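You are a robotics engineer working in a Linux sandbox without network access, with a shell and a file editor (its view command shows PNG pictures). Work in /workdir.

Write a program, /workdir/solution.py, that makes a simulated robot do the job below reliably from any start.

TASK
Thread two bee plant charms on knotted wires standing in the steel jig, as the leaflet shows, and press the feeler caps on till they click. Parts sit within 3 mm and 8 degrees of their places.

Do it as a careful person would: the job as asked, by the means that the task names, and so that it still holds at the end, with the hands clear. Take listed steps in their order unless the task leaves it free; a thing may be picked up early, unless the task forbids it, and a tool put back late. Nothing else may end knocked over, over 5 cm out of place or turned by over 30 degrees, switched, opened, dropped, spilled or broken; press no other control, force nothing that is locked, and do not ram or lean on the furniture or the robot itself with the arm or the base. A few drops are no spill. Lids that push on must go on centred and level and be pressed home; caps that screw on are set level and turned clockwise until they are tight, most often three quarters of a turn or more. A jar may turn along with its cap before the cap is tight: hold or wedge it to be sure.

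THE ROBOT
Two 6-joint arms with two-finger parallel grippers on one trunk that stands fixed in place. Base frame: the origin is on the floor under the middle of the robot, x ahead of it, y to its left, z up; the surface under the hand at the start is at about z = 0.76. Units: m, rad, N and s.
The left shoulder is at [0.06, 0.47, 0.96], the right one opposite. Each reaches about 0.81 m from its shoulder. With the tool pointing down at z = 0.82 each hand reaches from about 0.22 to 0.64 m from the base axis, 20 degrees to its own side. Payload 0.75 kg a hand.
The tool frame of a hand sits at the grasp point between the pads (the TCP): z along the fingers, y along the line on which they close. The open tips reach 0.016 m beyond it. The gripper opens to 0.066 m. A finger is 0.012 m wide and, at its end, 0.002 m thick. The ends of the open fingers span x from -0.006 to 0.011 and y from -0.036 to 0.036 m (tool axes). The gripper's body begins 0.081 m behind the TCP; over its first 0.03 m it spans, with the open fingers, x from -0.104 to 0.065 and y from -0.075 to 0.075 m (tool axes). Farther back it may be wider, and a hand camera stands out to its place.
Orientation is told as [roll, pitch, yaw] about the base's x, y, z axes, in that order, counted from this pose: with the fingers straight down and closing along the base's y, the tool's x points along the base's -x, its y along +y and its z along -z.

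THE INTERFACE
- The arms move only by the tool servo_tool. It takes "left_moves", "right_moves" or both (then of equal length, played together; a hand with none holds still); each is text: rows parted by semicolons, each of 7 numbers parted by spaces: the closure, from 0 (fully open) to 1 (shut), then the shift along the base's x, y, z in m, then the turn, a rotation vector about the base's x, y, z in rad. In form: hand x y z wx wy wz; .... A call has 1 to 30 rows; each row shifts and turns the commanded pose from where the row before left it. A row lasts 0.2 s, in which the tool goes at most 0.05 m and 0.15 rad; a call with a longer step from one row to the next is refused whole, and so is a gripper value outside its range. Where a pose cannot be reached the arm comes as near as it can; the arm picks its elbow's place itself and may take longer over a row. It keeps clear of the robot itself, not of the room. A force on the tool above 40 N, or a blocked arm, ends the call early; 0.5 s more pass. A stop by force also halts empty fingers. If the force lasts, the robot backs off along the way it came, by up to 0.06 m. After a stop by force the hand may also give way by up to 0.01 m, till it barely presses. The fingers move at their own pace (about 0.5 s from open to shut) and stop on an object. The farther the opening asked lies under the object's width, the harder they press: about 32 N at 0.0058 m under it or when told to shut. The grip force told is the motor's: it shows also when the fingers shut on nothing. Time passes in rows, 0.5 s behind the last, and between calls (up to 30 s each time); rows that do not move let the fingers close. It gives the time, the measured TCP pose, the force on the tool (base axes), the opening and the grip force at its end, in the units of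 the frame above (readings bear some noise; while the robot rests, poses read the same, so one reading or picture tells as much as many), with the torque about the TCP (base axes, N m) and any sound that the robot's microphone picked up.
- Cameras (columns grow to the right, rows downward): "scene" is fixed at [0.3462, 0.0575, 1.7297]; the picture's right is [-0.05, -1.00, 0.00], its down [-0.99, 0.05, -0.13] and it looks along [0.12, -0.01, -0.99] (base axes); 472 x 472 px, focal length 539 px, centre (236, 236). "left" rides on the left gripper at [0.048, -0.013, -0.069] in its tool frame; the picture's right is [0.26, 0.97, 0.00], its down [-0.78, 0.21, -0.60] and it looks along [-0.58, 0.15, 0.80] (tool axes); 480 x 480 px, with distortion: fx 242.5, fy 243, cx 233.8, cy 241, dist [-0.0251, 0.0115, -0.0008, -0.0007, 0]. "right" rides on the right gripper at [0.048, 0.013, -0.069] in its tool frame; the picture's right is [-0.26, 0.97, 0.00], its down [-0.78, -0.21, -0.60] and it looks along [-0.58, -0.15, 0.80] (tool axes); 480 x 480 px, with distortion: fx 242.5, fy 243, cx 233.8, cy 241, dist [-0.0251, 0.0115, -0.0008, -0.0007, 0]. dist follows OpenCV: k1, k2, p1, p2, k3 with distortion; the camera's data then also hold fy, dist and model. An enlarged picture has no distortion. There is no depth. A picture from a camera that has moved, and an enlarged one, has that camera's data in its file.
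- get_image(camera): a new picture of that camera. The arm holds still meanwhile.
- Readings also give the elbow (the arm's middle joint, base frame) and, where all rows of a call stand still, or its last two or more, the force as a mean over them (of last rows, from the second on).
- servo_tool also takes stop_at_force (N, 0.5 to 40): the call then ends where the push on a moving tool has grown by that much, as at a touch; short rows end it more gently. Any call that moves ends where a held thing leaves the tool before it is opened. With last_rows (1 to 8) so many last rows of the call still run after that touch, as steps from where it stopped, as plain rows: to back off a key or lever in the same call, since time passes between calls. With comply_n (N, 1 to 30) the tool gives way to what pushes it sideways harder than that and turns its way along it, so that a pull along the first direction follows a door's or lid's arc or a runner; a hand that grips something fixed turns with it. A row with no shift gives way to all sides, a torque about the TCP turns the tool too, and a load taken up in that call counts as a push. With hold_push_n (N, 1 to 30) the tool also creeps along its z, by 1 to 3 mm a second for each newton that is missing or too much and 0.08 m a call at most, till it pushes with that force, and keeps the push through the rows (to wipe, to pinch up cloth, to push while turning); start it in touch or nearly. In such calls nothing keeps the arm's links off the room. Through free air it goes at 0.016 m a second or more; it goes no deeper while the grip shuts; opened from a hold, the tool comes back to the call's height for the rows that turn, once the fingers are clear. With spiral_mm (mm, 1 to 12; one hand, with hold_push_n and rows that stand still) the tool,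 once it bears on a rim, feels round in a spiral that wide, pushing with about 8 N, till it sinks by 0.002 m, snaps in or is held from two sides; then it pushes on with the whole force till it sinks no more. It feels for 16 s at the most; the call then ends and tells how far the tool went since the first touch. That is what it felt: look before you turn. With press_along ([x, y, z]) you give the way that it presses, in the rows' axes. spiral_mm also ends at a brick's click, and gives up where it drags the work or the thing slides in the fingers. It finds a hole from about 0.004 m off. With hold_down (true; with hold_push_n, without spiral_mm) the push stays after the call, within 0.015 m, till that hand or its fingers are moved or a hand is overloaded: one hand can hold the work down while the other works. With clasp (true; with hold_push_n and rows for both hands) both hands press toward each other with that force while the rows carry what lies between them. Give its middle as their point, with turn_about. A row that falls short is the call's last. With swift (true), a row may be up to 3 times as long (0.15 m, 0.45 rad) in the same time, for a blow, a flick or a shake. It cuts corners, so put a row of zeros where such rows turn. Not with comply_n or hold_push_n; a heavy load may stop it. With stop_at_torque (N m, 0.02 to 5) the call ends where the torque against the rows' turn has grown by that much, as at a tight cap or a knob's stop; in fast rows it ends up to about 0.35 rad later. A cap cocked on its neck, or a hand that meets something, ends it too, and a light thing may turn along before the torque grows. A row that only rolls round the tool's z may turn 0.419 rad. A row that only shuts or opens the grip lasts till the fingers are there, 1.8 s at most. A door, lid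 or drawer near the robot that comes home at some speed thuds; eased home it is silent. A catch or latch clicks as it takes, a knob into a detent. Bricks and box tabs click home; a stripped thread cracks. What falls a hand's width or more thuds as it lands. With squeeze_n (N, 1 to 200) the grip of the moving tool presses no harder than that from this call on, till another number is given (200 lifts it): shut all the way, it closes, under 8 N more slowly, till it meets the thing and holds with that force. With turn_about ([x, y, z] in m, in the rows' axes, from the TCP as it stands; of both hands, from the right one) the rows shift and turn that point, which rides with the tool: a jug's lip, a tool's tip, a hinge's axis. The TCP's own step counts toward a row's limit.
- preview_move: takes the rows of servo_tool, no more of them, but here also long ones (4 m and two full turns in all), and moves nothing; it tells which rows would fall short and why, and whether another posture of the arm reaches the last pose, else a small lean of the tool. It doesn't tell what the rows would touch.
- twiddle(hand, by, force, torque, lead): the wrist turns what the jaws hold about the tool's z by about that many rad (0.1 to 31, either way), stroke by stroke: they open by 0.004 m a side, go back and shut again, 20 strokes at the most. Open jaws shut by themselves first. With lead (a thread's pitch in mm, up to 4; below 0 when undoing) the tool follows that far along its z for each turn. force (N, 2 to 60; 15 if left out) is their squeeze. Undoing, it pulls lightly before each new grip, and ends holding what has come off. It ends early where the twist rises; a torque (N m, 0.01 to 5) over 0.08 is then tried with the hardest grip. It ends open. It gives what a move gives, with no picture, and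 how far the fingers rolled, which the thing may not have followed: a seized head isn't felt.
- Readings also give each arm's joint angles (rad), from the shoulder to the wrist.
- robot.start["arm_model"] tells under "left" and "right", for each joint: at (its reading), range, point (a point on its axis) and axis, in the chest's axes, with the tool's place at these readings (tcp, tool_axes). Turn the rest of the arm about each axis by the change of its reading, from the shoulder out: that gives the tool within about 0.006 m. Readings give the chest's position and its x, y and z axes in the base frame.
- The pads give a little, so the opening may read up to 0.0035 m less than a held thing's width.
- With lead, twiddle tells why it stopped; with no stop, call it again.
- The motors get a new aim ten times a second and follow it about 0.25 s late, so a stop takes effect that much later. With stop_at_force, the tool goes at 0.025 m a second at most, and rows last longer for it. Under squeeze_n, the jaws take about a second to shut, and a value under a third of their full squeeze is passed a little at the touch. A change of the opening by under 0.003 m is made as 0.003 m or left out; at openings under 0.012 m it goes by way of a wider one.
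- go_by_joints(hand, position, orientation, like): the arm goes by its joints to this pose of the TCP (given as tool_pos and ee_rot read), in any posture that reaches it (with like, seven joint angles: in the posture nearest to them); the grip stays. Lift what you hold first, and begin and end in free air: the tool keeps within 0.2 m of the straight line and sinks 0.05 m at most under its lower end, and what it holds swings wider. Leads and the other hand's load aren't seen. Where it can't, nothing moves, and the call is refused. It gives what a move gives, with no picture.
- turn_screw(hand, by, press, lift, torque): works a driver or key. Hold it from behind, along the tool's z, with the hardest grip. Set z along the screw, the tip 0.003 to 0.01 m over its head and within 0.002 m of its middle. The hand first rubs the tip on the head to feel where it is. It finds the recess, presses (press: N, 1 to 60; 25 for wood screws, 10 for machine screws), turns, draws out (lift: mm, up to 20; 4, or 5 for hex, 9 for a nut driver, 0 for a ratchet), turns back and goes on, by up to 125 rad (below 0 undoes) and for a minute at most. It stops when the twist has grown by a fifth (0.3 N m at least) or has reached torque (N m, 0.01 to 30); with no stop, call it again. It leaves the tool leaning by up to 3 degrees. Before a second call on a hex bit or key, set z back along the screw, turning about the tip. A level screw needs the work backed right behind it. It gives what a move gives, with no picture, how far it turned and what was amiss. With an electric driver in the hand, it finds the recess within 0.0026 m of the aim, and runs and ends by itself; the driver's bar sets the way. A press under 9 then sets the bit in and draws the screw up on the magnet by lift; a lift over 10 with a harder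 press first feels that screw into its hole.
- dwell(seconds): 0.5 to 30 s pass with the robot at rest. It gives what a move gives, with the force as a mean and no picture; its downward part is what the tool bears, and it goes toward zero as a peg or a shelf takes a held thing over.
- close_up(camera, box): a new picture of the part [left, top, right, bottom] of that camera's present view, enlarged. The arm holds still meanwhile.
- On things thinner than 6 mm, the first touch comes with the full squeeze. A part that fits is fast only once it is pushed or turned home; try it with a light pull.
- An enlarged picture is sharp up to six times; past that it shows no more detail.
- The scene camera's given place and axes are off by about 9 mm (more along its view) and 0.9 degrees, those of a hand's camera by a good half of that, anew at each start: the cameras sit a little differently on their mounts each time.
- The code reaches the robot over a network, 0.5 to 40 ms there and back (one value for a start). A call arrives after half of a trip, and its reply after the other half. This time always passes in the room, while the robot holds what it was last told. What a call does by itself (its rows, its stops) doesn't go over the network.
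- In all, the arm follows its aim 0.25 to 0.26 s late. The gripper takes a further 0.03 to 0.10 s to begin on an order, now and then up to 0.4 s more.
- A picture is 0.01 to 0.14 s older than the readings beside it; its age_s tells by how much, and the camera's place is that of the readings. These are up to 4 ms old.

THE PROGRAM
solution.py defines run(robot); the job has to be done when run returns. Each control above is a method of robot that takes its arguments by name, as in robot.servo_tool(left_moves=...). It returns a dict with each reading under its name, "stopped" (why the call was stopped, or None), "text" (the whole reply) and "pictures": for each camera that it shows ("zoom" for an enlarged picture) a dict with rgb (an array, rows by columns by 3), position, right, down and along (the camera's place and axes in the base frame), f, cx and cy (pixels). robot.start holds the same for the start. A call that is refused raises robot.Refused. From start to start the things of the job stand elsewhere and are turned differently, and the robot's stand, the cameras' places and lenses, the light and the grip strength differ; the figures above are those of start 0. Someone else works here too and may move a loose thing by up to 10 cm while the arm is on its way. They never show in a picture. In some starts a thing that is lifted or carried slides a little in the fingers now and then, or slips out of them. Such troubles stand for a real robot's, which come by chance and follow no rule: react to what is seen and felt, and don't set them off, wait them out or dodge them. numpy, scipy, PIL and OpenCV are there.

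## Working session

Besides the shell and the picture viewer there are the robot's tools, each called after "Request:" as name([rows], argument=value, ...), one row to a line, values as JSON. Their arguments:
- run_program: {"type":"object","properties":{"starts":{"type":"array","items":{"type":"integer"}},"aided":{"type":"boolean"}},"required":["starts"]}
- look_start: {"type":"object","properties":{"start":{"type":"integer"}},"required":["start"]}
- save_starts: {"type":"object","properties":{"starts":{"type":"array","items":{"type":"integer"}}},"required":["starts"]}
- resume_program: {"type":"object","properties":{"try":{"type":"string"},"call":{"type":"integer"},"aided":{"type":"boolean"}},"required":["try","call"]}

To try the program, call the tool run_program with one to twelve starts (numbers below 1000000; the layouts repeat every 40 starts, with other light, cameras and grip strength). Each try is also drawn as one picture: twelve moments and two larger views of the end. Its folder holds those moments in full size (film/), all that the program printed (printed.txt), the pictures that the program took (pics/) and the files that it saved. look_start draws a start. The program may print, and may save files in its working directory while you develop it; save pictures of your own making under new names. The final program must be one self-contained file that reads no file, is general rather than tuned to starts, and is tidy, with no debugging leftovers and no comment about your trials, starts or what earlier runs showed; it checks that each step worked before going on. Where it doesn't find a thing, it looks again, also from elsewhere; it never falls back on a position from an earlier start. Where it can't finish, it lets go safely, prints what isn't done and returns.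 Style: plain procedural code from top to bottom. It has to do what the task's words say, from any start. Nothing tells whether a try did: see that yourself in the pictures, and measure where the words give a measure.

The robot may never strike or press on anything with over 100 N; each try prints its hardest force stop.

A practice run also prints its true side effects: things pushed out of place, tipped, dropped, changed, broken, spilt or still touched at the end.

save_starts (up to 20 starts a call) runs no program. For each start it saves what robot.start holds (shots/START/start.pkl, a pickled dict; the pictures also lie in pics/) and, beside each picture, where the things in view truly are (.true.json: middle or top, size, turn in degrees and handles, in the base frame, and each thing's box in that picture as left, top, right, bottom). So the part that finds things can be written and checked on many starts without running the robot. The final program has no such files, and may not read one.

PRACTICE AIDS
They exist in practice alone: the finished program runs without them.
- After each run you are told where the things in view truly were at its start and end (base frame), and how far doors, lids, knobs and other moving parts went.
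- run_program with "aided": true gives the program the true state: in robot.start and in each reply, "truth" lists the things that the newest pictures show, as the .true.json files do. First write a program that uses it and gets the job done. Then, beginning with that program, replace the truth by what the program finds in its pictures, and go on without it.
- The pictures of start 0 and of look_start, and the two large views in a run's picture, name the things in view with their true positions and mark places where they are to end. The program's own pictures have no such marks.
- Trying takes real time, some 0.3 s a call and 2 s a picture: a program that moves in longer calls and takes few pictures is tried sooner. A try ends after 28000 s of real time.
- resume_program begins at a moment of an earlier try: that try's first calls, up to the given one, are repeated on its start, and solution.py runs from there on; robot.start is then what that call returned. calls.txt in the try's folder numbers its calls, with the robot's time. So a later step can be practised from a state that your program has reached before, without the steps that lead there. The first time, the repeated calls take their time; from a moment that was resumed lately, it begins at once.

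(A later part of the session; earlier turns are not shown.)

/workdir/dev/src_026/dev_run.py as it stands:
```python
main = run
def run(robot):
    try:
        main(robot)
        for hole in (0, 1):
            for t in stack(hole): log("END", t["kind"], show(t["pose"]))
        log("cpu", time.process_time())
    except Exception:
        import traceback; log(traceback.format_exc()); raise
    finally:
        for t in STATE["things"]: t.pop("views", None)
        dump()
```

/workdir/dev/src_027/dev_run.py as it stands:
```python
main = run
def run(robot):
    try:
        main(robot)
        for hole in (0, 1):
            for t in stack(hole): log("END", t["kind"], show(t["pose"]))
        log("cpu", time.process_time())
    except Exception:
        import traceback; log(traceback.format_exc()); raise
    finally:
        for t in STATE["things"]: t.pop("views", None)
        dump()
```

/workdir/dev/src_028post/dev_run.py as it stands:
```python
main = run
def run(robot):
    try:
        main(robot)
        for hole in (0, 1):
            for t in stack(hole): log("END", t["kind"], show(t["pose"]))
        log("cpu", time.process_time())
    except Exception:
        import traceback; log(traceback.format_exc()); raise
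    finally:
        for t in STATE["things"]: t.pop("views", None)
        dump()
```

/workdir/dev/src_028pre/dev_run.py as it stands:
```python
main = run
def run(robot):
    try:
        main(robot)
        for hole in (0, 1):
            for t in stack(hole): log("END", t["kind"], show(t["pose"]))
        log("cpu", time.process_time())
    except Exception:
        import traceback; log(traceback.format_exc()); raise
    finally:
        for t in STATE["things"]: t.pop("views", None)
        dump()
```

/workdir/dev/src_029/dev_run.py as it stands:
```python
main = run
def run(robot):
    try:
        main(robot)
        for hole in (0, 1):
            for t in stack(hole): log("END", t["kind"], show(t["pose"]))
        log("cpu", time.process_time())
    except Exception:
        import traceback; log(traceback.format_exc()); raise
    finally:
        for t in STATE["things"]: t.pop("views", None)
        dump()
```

```bash
cd /workdir; ls; wc -l src/*; cat build.sh; ls dev | head -100
```

```text
__pycache__
build.sh
dev
pics
runs
shots
solution.py
src
start0
   328 src/10_base.py
   180 src/15_room.py
   308 src/20_camera.py
   143 src/25_shapes.py
   263 src/30_fit.py
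   245 src/35_survey.py
   196 src/40_grips.py
   264 src/50_handle.py
   117 src/52_board.py
   226 src/55_thread.py
   188 src/60_run.py
    32 src/dev_hooks.py
    12 src/dev_run.py
  2502 total
#!/bin/bash
# build.sh exp.py : dev build with hooks ; build.sh : dev build of whole ; build.sh final : stripped
cd /workdir
if [ "$1" = final ]; then cat src/[0-9]*.py | grep -v '#DEV$' > solution.py
elif [ -n "$1" ]; then cat src/[0-9]*.py src/dev_hooks.py "$@" > solution.py
else cat src/[0-9]*.py src/dev_hooks.py src/dev_run.py > solution.py; fi
cat src/[0-9]*.py src/dev_hooks.py > dev/lib.py
python -m py_compile solution.py
L.sh
a.txt
a10.py
a11.py
a12.py
a13.py
a14.py
a3.py
a4.py
a5.py
a6.py
a7.py
a8.py
a9.py
b.txt
b1.py
b10.py
b11.py
b2.py
b3.py
b4.py
b5.py
b6.py
b7.py
b8.py
b9.py
base0.py
c1.py
c10.py
c11.py
c2.py
c3.py
c4.py
c5.py
c6.py
c7.py
c8.py
c9.py
d1.py
d10.py
d2.py
d3.py
d4.py
d5.py
d6.py
d7.py
d8.py
d9.py
dv.py
dv2.py
e1.py
e2.py
e3.py
e4.py
e5.py
e6.py
e7.py
e8.py
e9.py
ed.py
exp_slide.py
fits_body.pkl
fits_cap.pkl
fits_collar.pkl
fits_head.pkl
fits_tail.pkl
fits_wings.pkl
kin0.py
kin1.py
leaf_l.png
leaf_r.png
lean.py
lib.py
lib0.py
lint.py
log.txt
m.png
m1.png
m2.png
m_body.png
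m_collar.png
m_head.png
m_tail.png
mont.py
o1
o1.txt
o2
o2.txt
ov.py
ov0.png
ov1.png
p1.py
p2.py
p3.py
p4.py
p5.py
p6.py
plot.py
pnp.pkl
q1.py
```

```bash
cd /workdir; cat src/10_base.py src/15_room.py
```

```text
"""Threads two bee charms on the wires of the jig and presses their caps on.

Lengths are in mm, angles in rad unless a name or comment says degrees. The world frame
lies on the table under the middle of the pin board: x away from the robot, y along the
board, z up. Poses are 4 x 4 matrices.
"""
import cv2
import numpy as np
from scipy.spatial import ConvexHull
from scipy.spatial.transform import Rotation

HANDS = ("left", "right")
SIDE = {"left": 1, "right": -1}
OTHER = {"left": "right", "right": "left"}
UP = np.array([0.0, 0.0, 1.0])
RNG = np.random.default_rng(0)

# What is known of the robot and the bench; run() fills it.
STATE = {}
ARM = {}


# ---------------------------------------------------------------- geometry

def unit(v):
    v = np.asarray(v, float)
    return v / (np.linalg.norm(v, axis=-1, keepdims=True) + 1e-12)


def length(v):
    return np.linalg.norm(v, axis=-1)


def frame(rotation=np.eye(3), place=(0, 0, 0)):
    rotation, place = np.asarray(rotation, float), np.asarray(place, float)
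    pose = np.zeros(np.broadcast_shapes(rotation.shape[:-2], place.shape[:-1]) + (4, 4))
    pose[..., :3, :3], pose[..., :3, 3], pose[..., 3, 3] = rotation, place, 1
    return pose


def shift(place):
    return frame(np.eye(3), place)


def spin(axis, angle):
    """Turn about the x, y or z axis (0, 1, 2)."""
    angle = np.asarray(angle, float)
    pose = np.tile(np.eye(4), angle.shape + (1, 1))
    a, b = (axis + 1) % 3, (axis + 2) % 3
    pose[..., a, a] = pose[..., b, b] = np.cos(angle)
    pose[..., b, a], pose[..., a, b] = np.sin(angle), -np.sin(angle)
    return pose


def inverse(pose):
    back = np.swapaxes(pose[..., :3, :3], -1, -2)
    return frame(back, -(back @ pose[..., :3, 3:])[..., 0])


def carry(pose, points):
    """Points given in a pose's frame, in the frame around it."""
    points = np.asarray(points, float)
    if points.ndim == 1:
        return pose[..., :3, :3] @ points + pose[..., :3, 3]
    return points @ np.swapaxes(pose[..., :3, :3], -1, -2) + pose[..., None, :3, 3]


def nudged(pose, twist):
    """The pose turned about its own origin by twist[:3] and shifted by twist[3:]."""
    return frame(Rotation.from_rotvec(twist[:3]).as_matrix() @ pose[:3, :3], pose[:3, 3] + twist[3:])


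def twist_between(start, end):
    turn = Rotation.from_matrix(end[:3, :3] @ start[:3, :3].T).as_rotvec()
    return np.r_[turn, end[:3, 3] - start[:3, 3]]


def yaw_of(pose):
    return np.arctan2(pose[..., 1, 0], pose[..., 0, 0])


def pointing(place, heading, lean, roll=0):
    """Tool pose with the fingers leaning from straight down toward a heading (degrees)."""
    heading, lean, roll = np.radians(heading), np.radians(lean), np.radians(roll)
    return shift(place) @ spin(2, heading) @ spin(1, np.pi - lean) @ spin(2, roll)


# ---------------------------------------------------------------- kinematics

SHOULDER = np.array([60.0, 470.0, 960.0])
UPPER_ARM = np.array([59.55, 0.0, 300.0])
FOREARM, WRIST = 300.0, 199.8
# The elbow stays bent and the wrist keeps to one side of its straight position.
JOINT_LOW = np.array([-3.0, -1.7, 0.45, -2.95, 0.3, -2.95])
JOINT_HIGH = np.array([3.0, 1.17, 2.9, 2.95, 2.1, 2.95])
# Half the play of each joint: how far its aim can run ahead before friction lets it follow.
PLAY = np.array([2.4, 14.5, 7.5, 2.8, 3.6, 3.0]) * 1e-3
TREMOR = np.array([0.9, 1.3, 2.2, 1.6, 1.3, 2.0]) * 1e-3  # the scatter of the motors' aims
STIFFNESS = np.array([200.0, 260.0, 280.0, 70.0, 125.0, 70.0]) * 1e3  # N mm for each rad


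def links(hand, joints):
    """Poses of the elbow, the wrist and the tool in the robot's base frame, by the drawing."""
    q, side = np.moveaxis(np.asarray(joints, float), -1, 0), SIDE[hand]
    elbow = shift(SHOULDER * [1, side, 1]) @ spin(2, -side * q[0]) @ spin(1, q[1]) @ shift(UPPER_ARM) @ spin(1, q[2])
    wrist = elbow @ shift(FOREARM * UP) @ spin(2, -side * q[3]) @ spin(1, q[4])
    return elbow, wrist, wrist @ spin(2, -side * q[5]) @ shift(WRIST * UP)


def solve_joints(hand, tool):
    """The inverse of links(); NaN where the wrist is out of reach."""
    side, upper = SIDE[hand], length(UPPER_ARM)
    wrist = carry(tool, -WRIST * UP) - SHOULDER * [1, side, 1]
    heading = np.arctan2(wrist[..., 1], wrist[..., 0])
    cosine = (length(wrist) ** 2 - upper ** 2 - FOREARM ** 2) / (2 * upper * FOREARM)
    bend = np.arccos(np.where(np.abs(cosine) < 1, cosine, np.nan))
    crank = np.arctan2(UPPER_ARM[0], UPPER_ARM[2])
    lift = (np.arctan2(length(wrist[..., :2]), wrist[..., 2]) - crank
            - np.arctan2(FOREARM * np.sin(bend), upper + FOREARM * cosine))
    m = spin(1, -lift - bend - crank) @ spin(2, -heading) @ tool
    return np.stack([-side * heading, lift, bend + crank, -side * np.arctan2(m[..., 1, 2], m[..., 0, 2]),
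                     np.arccos(np.clip(m[..., 2, 2], -1, 1)), -side * np.arctan2(m[..., 2, 1], -m[..., 2, 0])], -1)


def jacobian(hand, joints):
    """Turn and shift of the tool (rows) for each joint (columns), in the base frame."""
    tools = links(hand, joints + np.vstack([np.zeros(6), np.eye(6) * 1e-6]))[2]
    return np.array([twist_between(tools[0], moved) for moved in tools[1:]]).T / 1e-6


def tool_pose(hand, joints=None):
    """Where the tool truly is in the world at these joint readings (default: now)."""
    arm = ARM[hand]
    return arm["base"] @ links(hand, (arm["joints"] if joints is None else joints) + arm["offsets"])[2]


def shoulder_of(hand):
    return carry(ARM[hand]["base"], SHOULDER * [1, SIDE[hand], 1])


def joints_for(hand, tool, beyond=0.0):
    """Joint readings that put the tool at a world pose; NaN where there are none in range, or a little beyond it."""
    joints = solve_joints(hand, inverse(ARM[hand]["base"]) @ tool) - ARM[hand]["offsets"]
    return np.where(((joints > JOINT_LOW - beyond) & (joints < JOINT_HIGH + beyond)).all(-1, keepdims=True), joints, np.nan)


def sag(hand, joints):
    """How far each joint hangs beyond its aim under the arm's weight, and its play there."""
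    wrist = links(hand, joints)[1][..., :2, 3] - SHOULDER[:2] * [1, SIDE[hand]]
    load = length(wrist)[..., None] / 510 * np.eye(6)[1] + (1 - np.eye(6)[1])
    return np.array([0, 19.0, 9.0, 0, 0, 0]) * 1e-3 * load, ARM[hand]["play"] * load


# ---------------------------------------------------------------- moving the arms

def take_readings(reply):
    """Merges the joint and tool readings of a reply, and notes sounds and whether a held part is gone."""
    STATE["reply"] = reply
    STATE["heard"] += str(reply.get("heard", ""))
    for hand in HANDS:
        arm = ARM[hand]
        joints = np.delete(np.array(reply[hand + "_joint angles"], float), 2)
        read = frame(Rotation.from_euler("xyz", reply[hand + "_ee_rot"]).as_matrix(),
                     np.array(reply[hand + "_tool_pos"]) * 1e3) @ spin(1, np.pi)
        weight = np.repeat([0.53 / 0.8, 0.53e-3 / 0.12], 3)
        rows = np.vstack([jacobian(hand, joints) * weight[:, None], np.eye(6)])
        gap = twist_between(links(hand, joints)[2], read) * weight
        arm["joints"] = joints + np.linalg.lstsq(rows, np.r_[gap, np.zeros(6)], rcond=None)[0]
        arm["opening"] = reply[hand + "_opening"] * 1e3
        if arm["held"] and arm["opening"] < arm["held"]["width"] - 2.5:
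            log("LOST", arm["held"]["kind"], arm["opening"])  #DEV
            forget(arm["held"])
            arm["held"] = None
        if arm["held"]:
            arm["held"]["pose"] = tool_pose(hand) @ arm["held"]["grip"]


def all_but(thing):
    return [other for other in STATE["things"] if other is not thing]


def forget(thing):
    STATE["things"] = all_but(thing)


def settle_aim(hand):
    """After a long move the motors' aims are known only to lie within the joints' play."""
    arm = ARM[hand]
    hang, play = sag(hand, arm["joints"])
    rest = arm["joints"] - hang
    arm["aim"] = rest + np.clip(arm.get("aim", rest) - rest, -play, play)
    arm["unsure"][:, 0, 0], arm["unsure"][:, 0, 1], arm["unsure"][:, 1, 0] = (0.5 * play + 1e-3) ** 2, 0, 0


def learn_play(hand, moved):
    """A joint that has just moved trails its aim by its play: a Kalman step for the aim and the play."""
    arm = ARM[hand]
    hang, play = sag(hand, arm["joints"])
    slack = arm["aim"] + hang - arm["joints"]
    way = np.where(np.abs(moved) > 1.3e-3, np.sign(moved), np.sign(slack) * (np.abs(slack) > play))
    arm["unsure"][:, 0, 0] += 0.7e-3 ** 2
    for joint in np.flatnonzero(way):
        row = np.array([1, -way[joint] * play[joint] / arm["play"][joint]])
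        spread, surprise = arm["unsure"][joint] @ row, way[joint] * play[joint] - slack[joint]
        variance = row @ spread + TREMOR[joint] ** 2
        gain = spread / variance / (1 + (surprise ** 2 / variance / 7) ** 2)
        arm["aim"][joint] += gain[0] * surprise
        arm["play"][joint] = np.clip(arm["play"][joint] + gain[1] * surprise, 0.6 * PLAY[joint], 1.7 * PLAY[joint])
        arm["unsure"][joint] -= np.outer(gain, spread)


def send_rows(hand, twists, **options):
    """Plays up to 30 rows of turns and shifts (base frame). False if the robot stopped them."""
    text = ";".join("%.4f %.6f %.6f %.6f %.6f %.6f %.6f" % (ARM[hand]["closure"], *row[3:] / 1e3, *row[:3]) for row in twists)
    reply = STATE["robot"].servo_tool(**{hand + "_moves": text}, **options)
    take_readings(reply)
    if reply["stopped"]:
        ARM[hand]["aim"] = ARM[hand]["joints"].copy()
        settle_aim(hand)
    TRACE.append((hand, np.array(twists).sum(0), ARM[hand]["aim"].copy(), ARM[hand]["joints"], reply["clock"], reply["stopped"], np.r_[reply[hand + "_force"], reply[hand + "_torque"]], ARM[hand]["opening"], reply[hand + "_finger_force"]))  #DEV
    note(hand, reply)  #DEV
    return not reply["stopped"]


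def send_aims(hand, aims):
    """Takes the motors' aims through these joint angles, one row for each."""
    tools = links(hand, np.vstack([ARM[hand]["aim"], aims]))[2]
    rows = [twist_between(a, b) for a, b in zip(tools, tools[1:])]
    parts = [int(max(length(row[3:]) / 48, length(row[:3]) / 0.145)) + 1 for row in rows]
    ARM[hand]["aim"] = np.array(aims[-1])
    return send_rows(hand, ([row / n for row, n in zip(rows, parts) for _ in range(n)] + [np.zeros(6)])[:30])


def relax(hand):
    """Takes the aims back to where the arm is, so that it no longer presses on anything."""
    rest = ARM[hand]["joints"] - sag(hand, ARM[hand]["joints"])[0]
    send_aims(hand, np.linspace(ARM[hand]["aim"], rest, int(np.abs(rest - ARM[hand]["aim"]).max() / 0.02) + 2)[1:])
    settle_aim(hand)


def follow(hand, corners, pace=30.0):
    """Runs along straight lines in joint space, aiming past sag and play. Pace is in mm a row."""
    arm, path = ARM[hand], [ARM[hand]["joints"]]
    for corner in corners:
        tools = links(hand, np.linspace(path[-1], corner, 9))[2]
        steps = np.array([twist_between(a, b) for a, b in zip(tools, tools[1:])])
        count = 8 * max(length(steps[:, :3]).max() / 0.1, length(steps[:, 3:]).max() / pace,
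                        np.abs(corner - path[-1]).max() / 8 / 0.15)
        path += list(np.linspace(path[-1], corner, int(np.ceil(count)) + 1)[1:])
    path = np.array(path)
    hang, play = sag(hand, path[1:])
    aims = path[1:] - hang + play * np.tanh(np.diff(path, axis=0) / 5e-4)
    for first in range(0, len(aims), 24):
        wanted = path[:first + 25][-1]
        done = send_aims(hand, aims[first:first + 24]) and np.abs(arm["joints"] - wanted).max() < 0.06
        if not done and pushed(hand, 7):
            relax(hand)
        settle_aim(hand)
        if not done:
            log("fell short", hand, arm["joints"], wanted, STATE["reply"]["text"][:300])  #DEV
            return False
    return True


def pushed(hand, by=5.0):
    """Whether the force on the tool is more than the joints' friction explains, which is mostly level."""
    return length(np.multiply(STATE["reply"][hand + "_force"], [0.4, 0.4, 1])) > by


def tip_slopes(hand, tip):
    """Where a tool point is in the world, and how far it goes for each joint's turn."""
    places = carry(tool_pose(hand, ARM[hand]["joints"] + np.vstack([np.zeros(6), np.eye(6) * 1e-6])), tip)
    return places[0], (places[1:] - places[0]) / 1e-6


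def step_to(hand, tip, goal, heading):
    """One pure shift of the aim that brings a tool point on along a heading, toward a world goal.

    Turns are taken in coarse jumps, so fine moves only shift. The shift is chosen by trying many
    against the joints' play and the scatter of the motors' aims.
    """
    arm, before = ARM[hand], ARM[hand]["joints"]
    hang, play = sag(hand, before)
    per_shift = arm["base"][:3, :3] @ np.linalg.inv(jacobian(hand, arm["aim"]))[:, 3:].T
    place, per_joint = tip_slopes(hand, tip)
    scatter = RNG.normal(0, 0.5, (12, 1, 3)) @ per_shift + RNG.normal(0, 1, (12, 1, 6)) * np.sqrt(arm["unsure"][:, 0, 0])
    slacks = arm["aim"] + hang - before + np.vstack([scatter, -scatter])
    best, least = goal - place, 0.8 * (goal - place) @ heading
    for spread, count in ((4.0, 500), (1.5, 200), (0.6, 150), (0.25, 80)):
        shifts = best + np.vstack([np.zeros(3), RNG.normal(0, spread, (count, 3))])
        shifts += np.outer(np.maximum(least - shifts @ heading, 0), heading)
        ahead = slacks + shifts @ per_shift
        miss = (ahead - np.clip(ahead, -play, play)) @ per_joint + place - goal
        cost = (miss ** 2).sum(-1) - 0.5 * miss[..., 2] ** 2 - 0.4 * (miss @ heading) ** 2
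        best = shifts[(cost.mean(0) + 0.002 * length(shifts) ** 2).argmin()]
    best = best @ arm["base"][:3, :3]
    aim = solve_joints(hand, shift(best) @ links(hand, arm["aim"])[2])
    if np.isnan(aim).any():
        return False
    arm["aim"], count = aim, int(length(best) / 5) + 1
    done = send_rows(hand, [np.r_[0, 0, 0, best / count]] * count + [np.zeros(6)])
    if not pushed(hand, 4):
        learn_play(hand, arm["joints"] - before)
    return done


def glide(hand, tip, goal, stride=4.0, within=1.0, heading=None):
    """Brings a tool point to a world goal in small steps that never turn back. False if it is held up.

    It comes along the given heading, or else straight from where it is.
    """
    heading = unit(goal - carry(tool_pose(hand), tip) if heading is None else heading)
    for _ in range(int(length(goal - carry(tool_pose(hand), tip)) / stride) + 14):
        left = (goal - carry(tool_pose(hand), tip)) @ heading
        log("    glide", carry(tool_pose(hand), tip) - goal + left * heading, round(left, 1), STATE["reply"][hand + "_force"])  #DEV
        if left < within:
            return True
        ahead = goal - heading * (left - left / np.ceil(left / stride))
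        if not step_to(hand, tip, ahead, heading) or pushed(hand):
            break
    return (goal - carry(tool_pose(hand), tip)) @ heading < within


def set_fingers(hand, opening, squeeze=200):
    ARM[hand]["closure"] = float(np.clip(1 - opening / 66, 0, 1))
    send_rows(hand, [np.zeros(6)] * 2, squeeze_n=squeeze)


# ---------------------------------------------------------------- the hand's shape, obstacles and paths

TIP = 16.3  # the fingers end this far beyond the tool's origin
PAD = np.array([4.0, 0.0, 13.0])  # where they hold small things
BOARD, MAT, MAT_TOP = np.array([85.0, 200.0]), np.array([79.0, 194.0]), 10.1
JIG_MIDDLE, JIG, JIG_TOP = np.array([10.0, 0.0]), np.array([24.0, 55.0]), 38.0
BLOCKS, BLOCK_TOP, DISH = np.array([[54.0, 95.0], [54.0, -95.0]]), 34.0, (160.0, 275.0)
PEGS = [(x, y * side) for x, y in ((2, 90), (2, 130), (2, 172), (54, 158), (-50, 105), (-50, 155)) for side in (1, -1)]
PARK = (-190, 330, 270, 0, 0, 0)
RAISED = np.outer([0, 0.05, 0.12, 0.22, 0.35], np.eye(6)[1])  # lifts of the whole arm at the shoulder


def finger_section(depth, opening):
    """Limits in x and the inner and outer y of a finger at a depth behind its end."""
    inner, root = opening / 2 + 0.108 * min(depth, 34), max(depth - 34, 0)
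    return (max(-0.9 - 0.364 * depth - 0.1 * root, -32), 8.8 + 0.2 * depth + 0.25 * root,
            inner, inner + min(1.45 + 0.34 * depth + 0.45 * root, 28))


def finger_balls(opening):
    """The fingers as balls (x, y, z, radius) in the tool frame, with more margin farther from the tips."""
    balls = []
    for depth in (0.7, 3.5, 7, 11.5, 17, 25, 35, 47, 60, 74):
        low, high, inner, outer = finger_section(depth, opening)
        radius = (outer - inner) / 2
        for x in np.linspace(low + radius, high - radius, 4 if depth < 10 else 3):
            balls += [(x, side * (inner + radius), TIP - depth, radius + 0.06 * depth) for side in (1, -1)]
    return balls


def hand_balls(hand, opening):
    balls = finger_balls(opening) + [(x, y, -88, 27) for x in (-12, 12) for y in (-58, -29, 0, 29, 58)]
    balls += [(*(ARM[hand]["mount"][:3, 3] + [3, 0, -11]), 18), (32, -13 * SIDE[hand], -84, 12)]
    balls += [(-10, 0, -125, 40), (-10, 0, -160, 40), (0, 0, -200, 42), (-55, 0, -120, 22), (-95, 10, -116, 36), (-95, -10, -116, 36)]
    return np.array(balls, float)


def arm_balls(hand, joints, opening, load=None):
    """Centres in the world and radii of the balls of a hand, its forearm and what it holds."""
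    balls = hand_balls(hand, opening)
    balls = balls if load is None else np.vstack([load, balls])
    elbow, wrist, tool = (ARM[hand]["base"] @ link for link in links(hand, joints + ARM[hand]["offsets"]))
    forearm = carry(elbow, np.outer([0, 60, 120, 180, 235], UP))
    return np.concatenate([carry(tool, balls[:, :3]), forearm], -2), np.r_[balls[:, 3], [36.0] * 5]


def boxes(centres, halves=0.0, radii=0.0):
    """Obstacles are rounded boxes: centre, half sizes, radius."""
    centres = np.reshape(centres, (-1, 3))
    return np.hstack([centres, np.broadcast_to(halves, centres.shape), np.broadcast_to(radii, len(centres))[:, None]])


def bench():
    """Table, board, jig, blocks, dish, pegs, the clutter behind and beside them, and the robot's trunk."""
    return np.vstack([
        boxes([0, 0, -50], [1000, 1000, 50]), boxes([0, 0, 0], [*BOARD, MAT_TOP]),
        boxes(STATE["jig"][:3, 3], np.abs(STATE["jig"][:3, :3]) @ [*JIG, JIG_TOP]),
        boxes([[*block, 0] for block in BLOCKS], [11, 11, BLOCK_TOP]), boxes(carry(STATE["table"], [*DISH, 0]), [36, 36, 5], 22),
        boxes([[*peg, 11] for peg in PEGS], 0, 5), boxes([[*peg, 15] for peg in PEGS], [0, 0, 5], 1),
        boxes(carry(STATE["table"], [[400, y, 0] for y in range(-800, 801, 200)]), [195, 110, 270]),
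        boxes(carry(STATE["table"], [[x, y, 0] for x in range(-400, 201, 200) for y in (700, -700)]), [110, 310, 110]),
        boxes(carry(ARM["left"]["base"], [0, 0, 700]), [165, 560, 230])])


def obstacles(hand, without=(), anywhere=20):
    """Everything that a hand keeps clear of, but for the named things. An unseen part of some height may lie anywhere."""
    other = OTHER[hand]
    centres, radii = arm_balls(other, np.array([ARM[other]["joints"], *ARM[other]["sweep"]]), ARM[other]["opening"])
    stout = (radii > 6) | (np.arange(len(radii)) % 4 == 0)
    found = [bench(), boxes([0, 0, 0], [1000, 1000, anywhere]), boxes([0, 0, 0], [*BOARD, MAT_TOP + anywhere])]
    found += [boxes(balls[stout], 0, radii[stout] + 8) for balls in centres]
    found += [thing_boxes(thing) for thing in STATE["things"] if all(thing is not skip for skip in without)]
    return np.vstack(found)


def gaps(centres, radii, things, far=30.0):
    """Free distance from each ball to the nearest obstacle, up to a distance that counts as far."""
    flat, sizes = np.float32(centres).reshape(-1, 3), np.broadcast_to(radii, centres.shape[:-1]).ravel()
    order = np.argsort(flat[:, 2] - sizes)
    flat, sizes = flat[order].T.copy(), np.float32(sizes[order])
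    low, high = np.minimum.accumulate(flat - sizes, 1) - far, np.maximum.accumulate(flat + sizes, 1) + far
    reach = things[:, 3:6] + things[:, 6:]
    counts = np.searchsorted(flat[2] - sizes, things[:, 2] + reach[:, 2] + far)
    near = (counts > 0) & ((things[:, :3] + reach > low[:, counts - 1].T) & (things[:, :3] - reach < high[:, counts - 1].T)).all(1)
    nearest = far + sizes
    for thing, count in zip(np.float32(things[near]), counts[near]):
        outside = np.abs(flat[:, :count] - thing[:3, None]) - thing[3:6, None]
        distance = np.sqrt((np.maximum(outside, 0) ** 2).sum(0)) + np.minimum(outside.max(0), 0)
        np.minimum(nearest[:count], distance - thing[6], out=nearest[:count])
    found = np.empty_like(nearest)
    found[order] = nearest - sizes
    return found.reshape(centres.shape[:-1])


def clearance(hand, joints, opening, things, load=None, far=15.0):
    """Least free distance of the arm in each posture, also between its wrist box and its own forearm."""
    centres, radii = arm_balls(hand, joints, opening, load)
    own = length(centres[..., -7:-5, None, :] - centres[..., None, -5:, :]).min((-1, -2)) - 62
    return np.minimum(gaps(centres, radii, things, far).min(-1), np.where(own < 0, own, far))


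def retreats(hand, joints):
    """Postures to back off to: raised at the shoulder, or with the tool shifted up and back in various ways."""
    tool = tool_pose(hand, joints)
    ways = unit(UP - RNG.uniform(0, 2, (40, 1)) * tool[:3, 2] + RNG.normal(0, 0.25, (40, 3))) * RNG.uniform(30, 130, (40, 1))
    shifted = joints_for(hand, shift(ways) @ tool)
    return np.vstack([joints - RAISED, shifted[np.abs(shifted - joints).max(1) < 0.7]])


def free_way(hand, goal, margin, wander):
    """Postures that lead to a goal posture clear of everything, lifting over things if need be; None if none do."""
    arm, held = ARM[hand], ARM[hand]["held"]
    start, things = arm["joints"], obstacles(hand, [held])
    load = None if held is None else load_balls(held["kind"], held["grip"])
    ends = np.array([start, goal])
    room, end_tips = clearance(hand, ends, arm["opening"], things, load) - 1.5, tool_pose(hand, ends)[:, :3, 3]
    if room[1] < -2:
        log("goal blocked", hand, room)  #DEV
        return None

    def clear(*corners):
        path = np.vstack([np.linspace(a, b, int(np.abs(b - a) @ [70, 70, 50, 20, 25, 12]) + 2) for a, b in zip(corners, corners[1:])])
        needed = np.minimum((room + 0.15 * length(tool_pose(hand, path)[:, None, :3, 3] - end_tips)).min(1), margin)
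        return all((clearance(hand, path[first::5], arm["opening"], things, load) >= needed[first::5]).all()
                   for first in (0, 2, 4, 1, 3) if first < len(path))

    for way in sorted(([start - a, goal - b] for a in RAISED for b in RAISED if not wander), key=lambda way: -way[0][1] - way[1][1]):
        if clear(start, *way, goal):
            return way + [goal]
    leaving, coming = ([back for back in retreats(hand, end) if clear(end, back)] or [end] for end in ends)
    for _ in range(500):
        first, last = RNG.choice(leaving), RNG.choice(coming)
        middle = first + RNG.uniform() * (last - first) + RNG.normal(-RAISED[4], [0.25, 0.25, 0.3, 0.4, 0.3, 0.4]) * RNG.uniform(0.3, 1.1)
        way = [first, np.clip(middle, JOINT_LOW, JOINT_HIGH), last]
        if clear(*way):
            return way + [goal]
    log("no way for", hand, room)  #DEV
    return None


def travel(hand, goal):
    """Goes to a posture, by another way if the arm falls short. False if it doesn't get there."""
    for attempt in range(0 if np.isnan(goal).any() else 3):
        corners = free_way(hand, goal, 12, attempt > 0) or free_way(hand, goal, 7, True)
        if corners is None or follow(hand, corners):
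            return corners is not None
    return False


def posture(hand, x, y, z, heading, lean, roll):
    """Joint readings for a tool place and attitude over the table, told for the left hand; the right one mirrors them."""
    return joints_for(hand, STATE["table"] @ pointing((x, y * SIDE[hand], z), heading * SIDE[hand], lean, roll * SIDE[hand]))


def park(hand):
    goal = posture(hand, *PARK)
    return np.abs(goal - ARM[hand]["joints"]).max() < 0.05 or travel(hand, goal)


def shape_fingers(hand, opening, squeeze=200):
    """Opens or shuts the empty fingers, at the parking place if something is in their way where they are."""
    arm, things = ARM[hand], obstacles(hand, anywhere=0)
    if abs(opening - arm["opening"]) > 1:
        if min(clearance(hand, arm["joints"], between, things) for between in np.linspace(arm["opening"], opening, 9)) < 5:
            park(hand)
        set_fingers(hand, opening, squeeze)


def straight(hand, goal, pace=10.0):
    """Takes the tool along a straight line to a pose, or as far along it as the arm reaches."""
    start = tool_pose(hand)
    twist = twist_between(start, goal)
    count = int(length(twist[3:]) / 15 + length(twist[:3]) / 0.1) + 1
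    poses = np.array([nudged(start, twist * share) for share in np.linspace(0, 1, count + 1)[1:]])
    corners = joints_for(hand, poses, 0.08)
    usable = np.abs(np.diff(np.vstack([ARM[hand]["joints"], corners]), axis=0)).max(1) < 0.5
    corners = corners[np.cumsum(~usable) == 0]
    return len(corners) > 0 and follow(hand, corners, pace) and len(corners) == count
```

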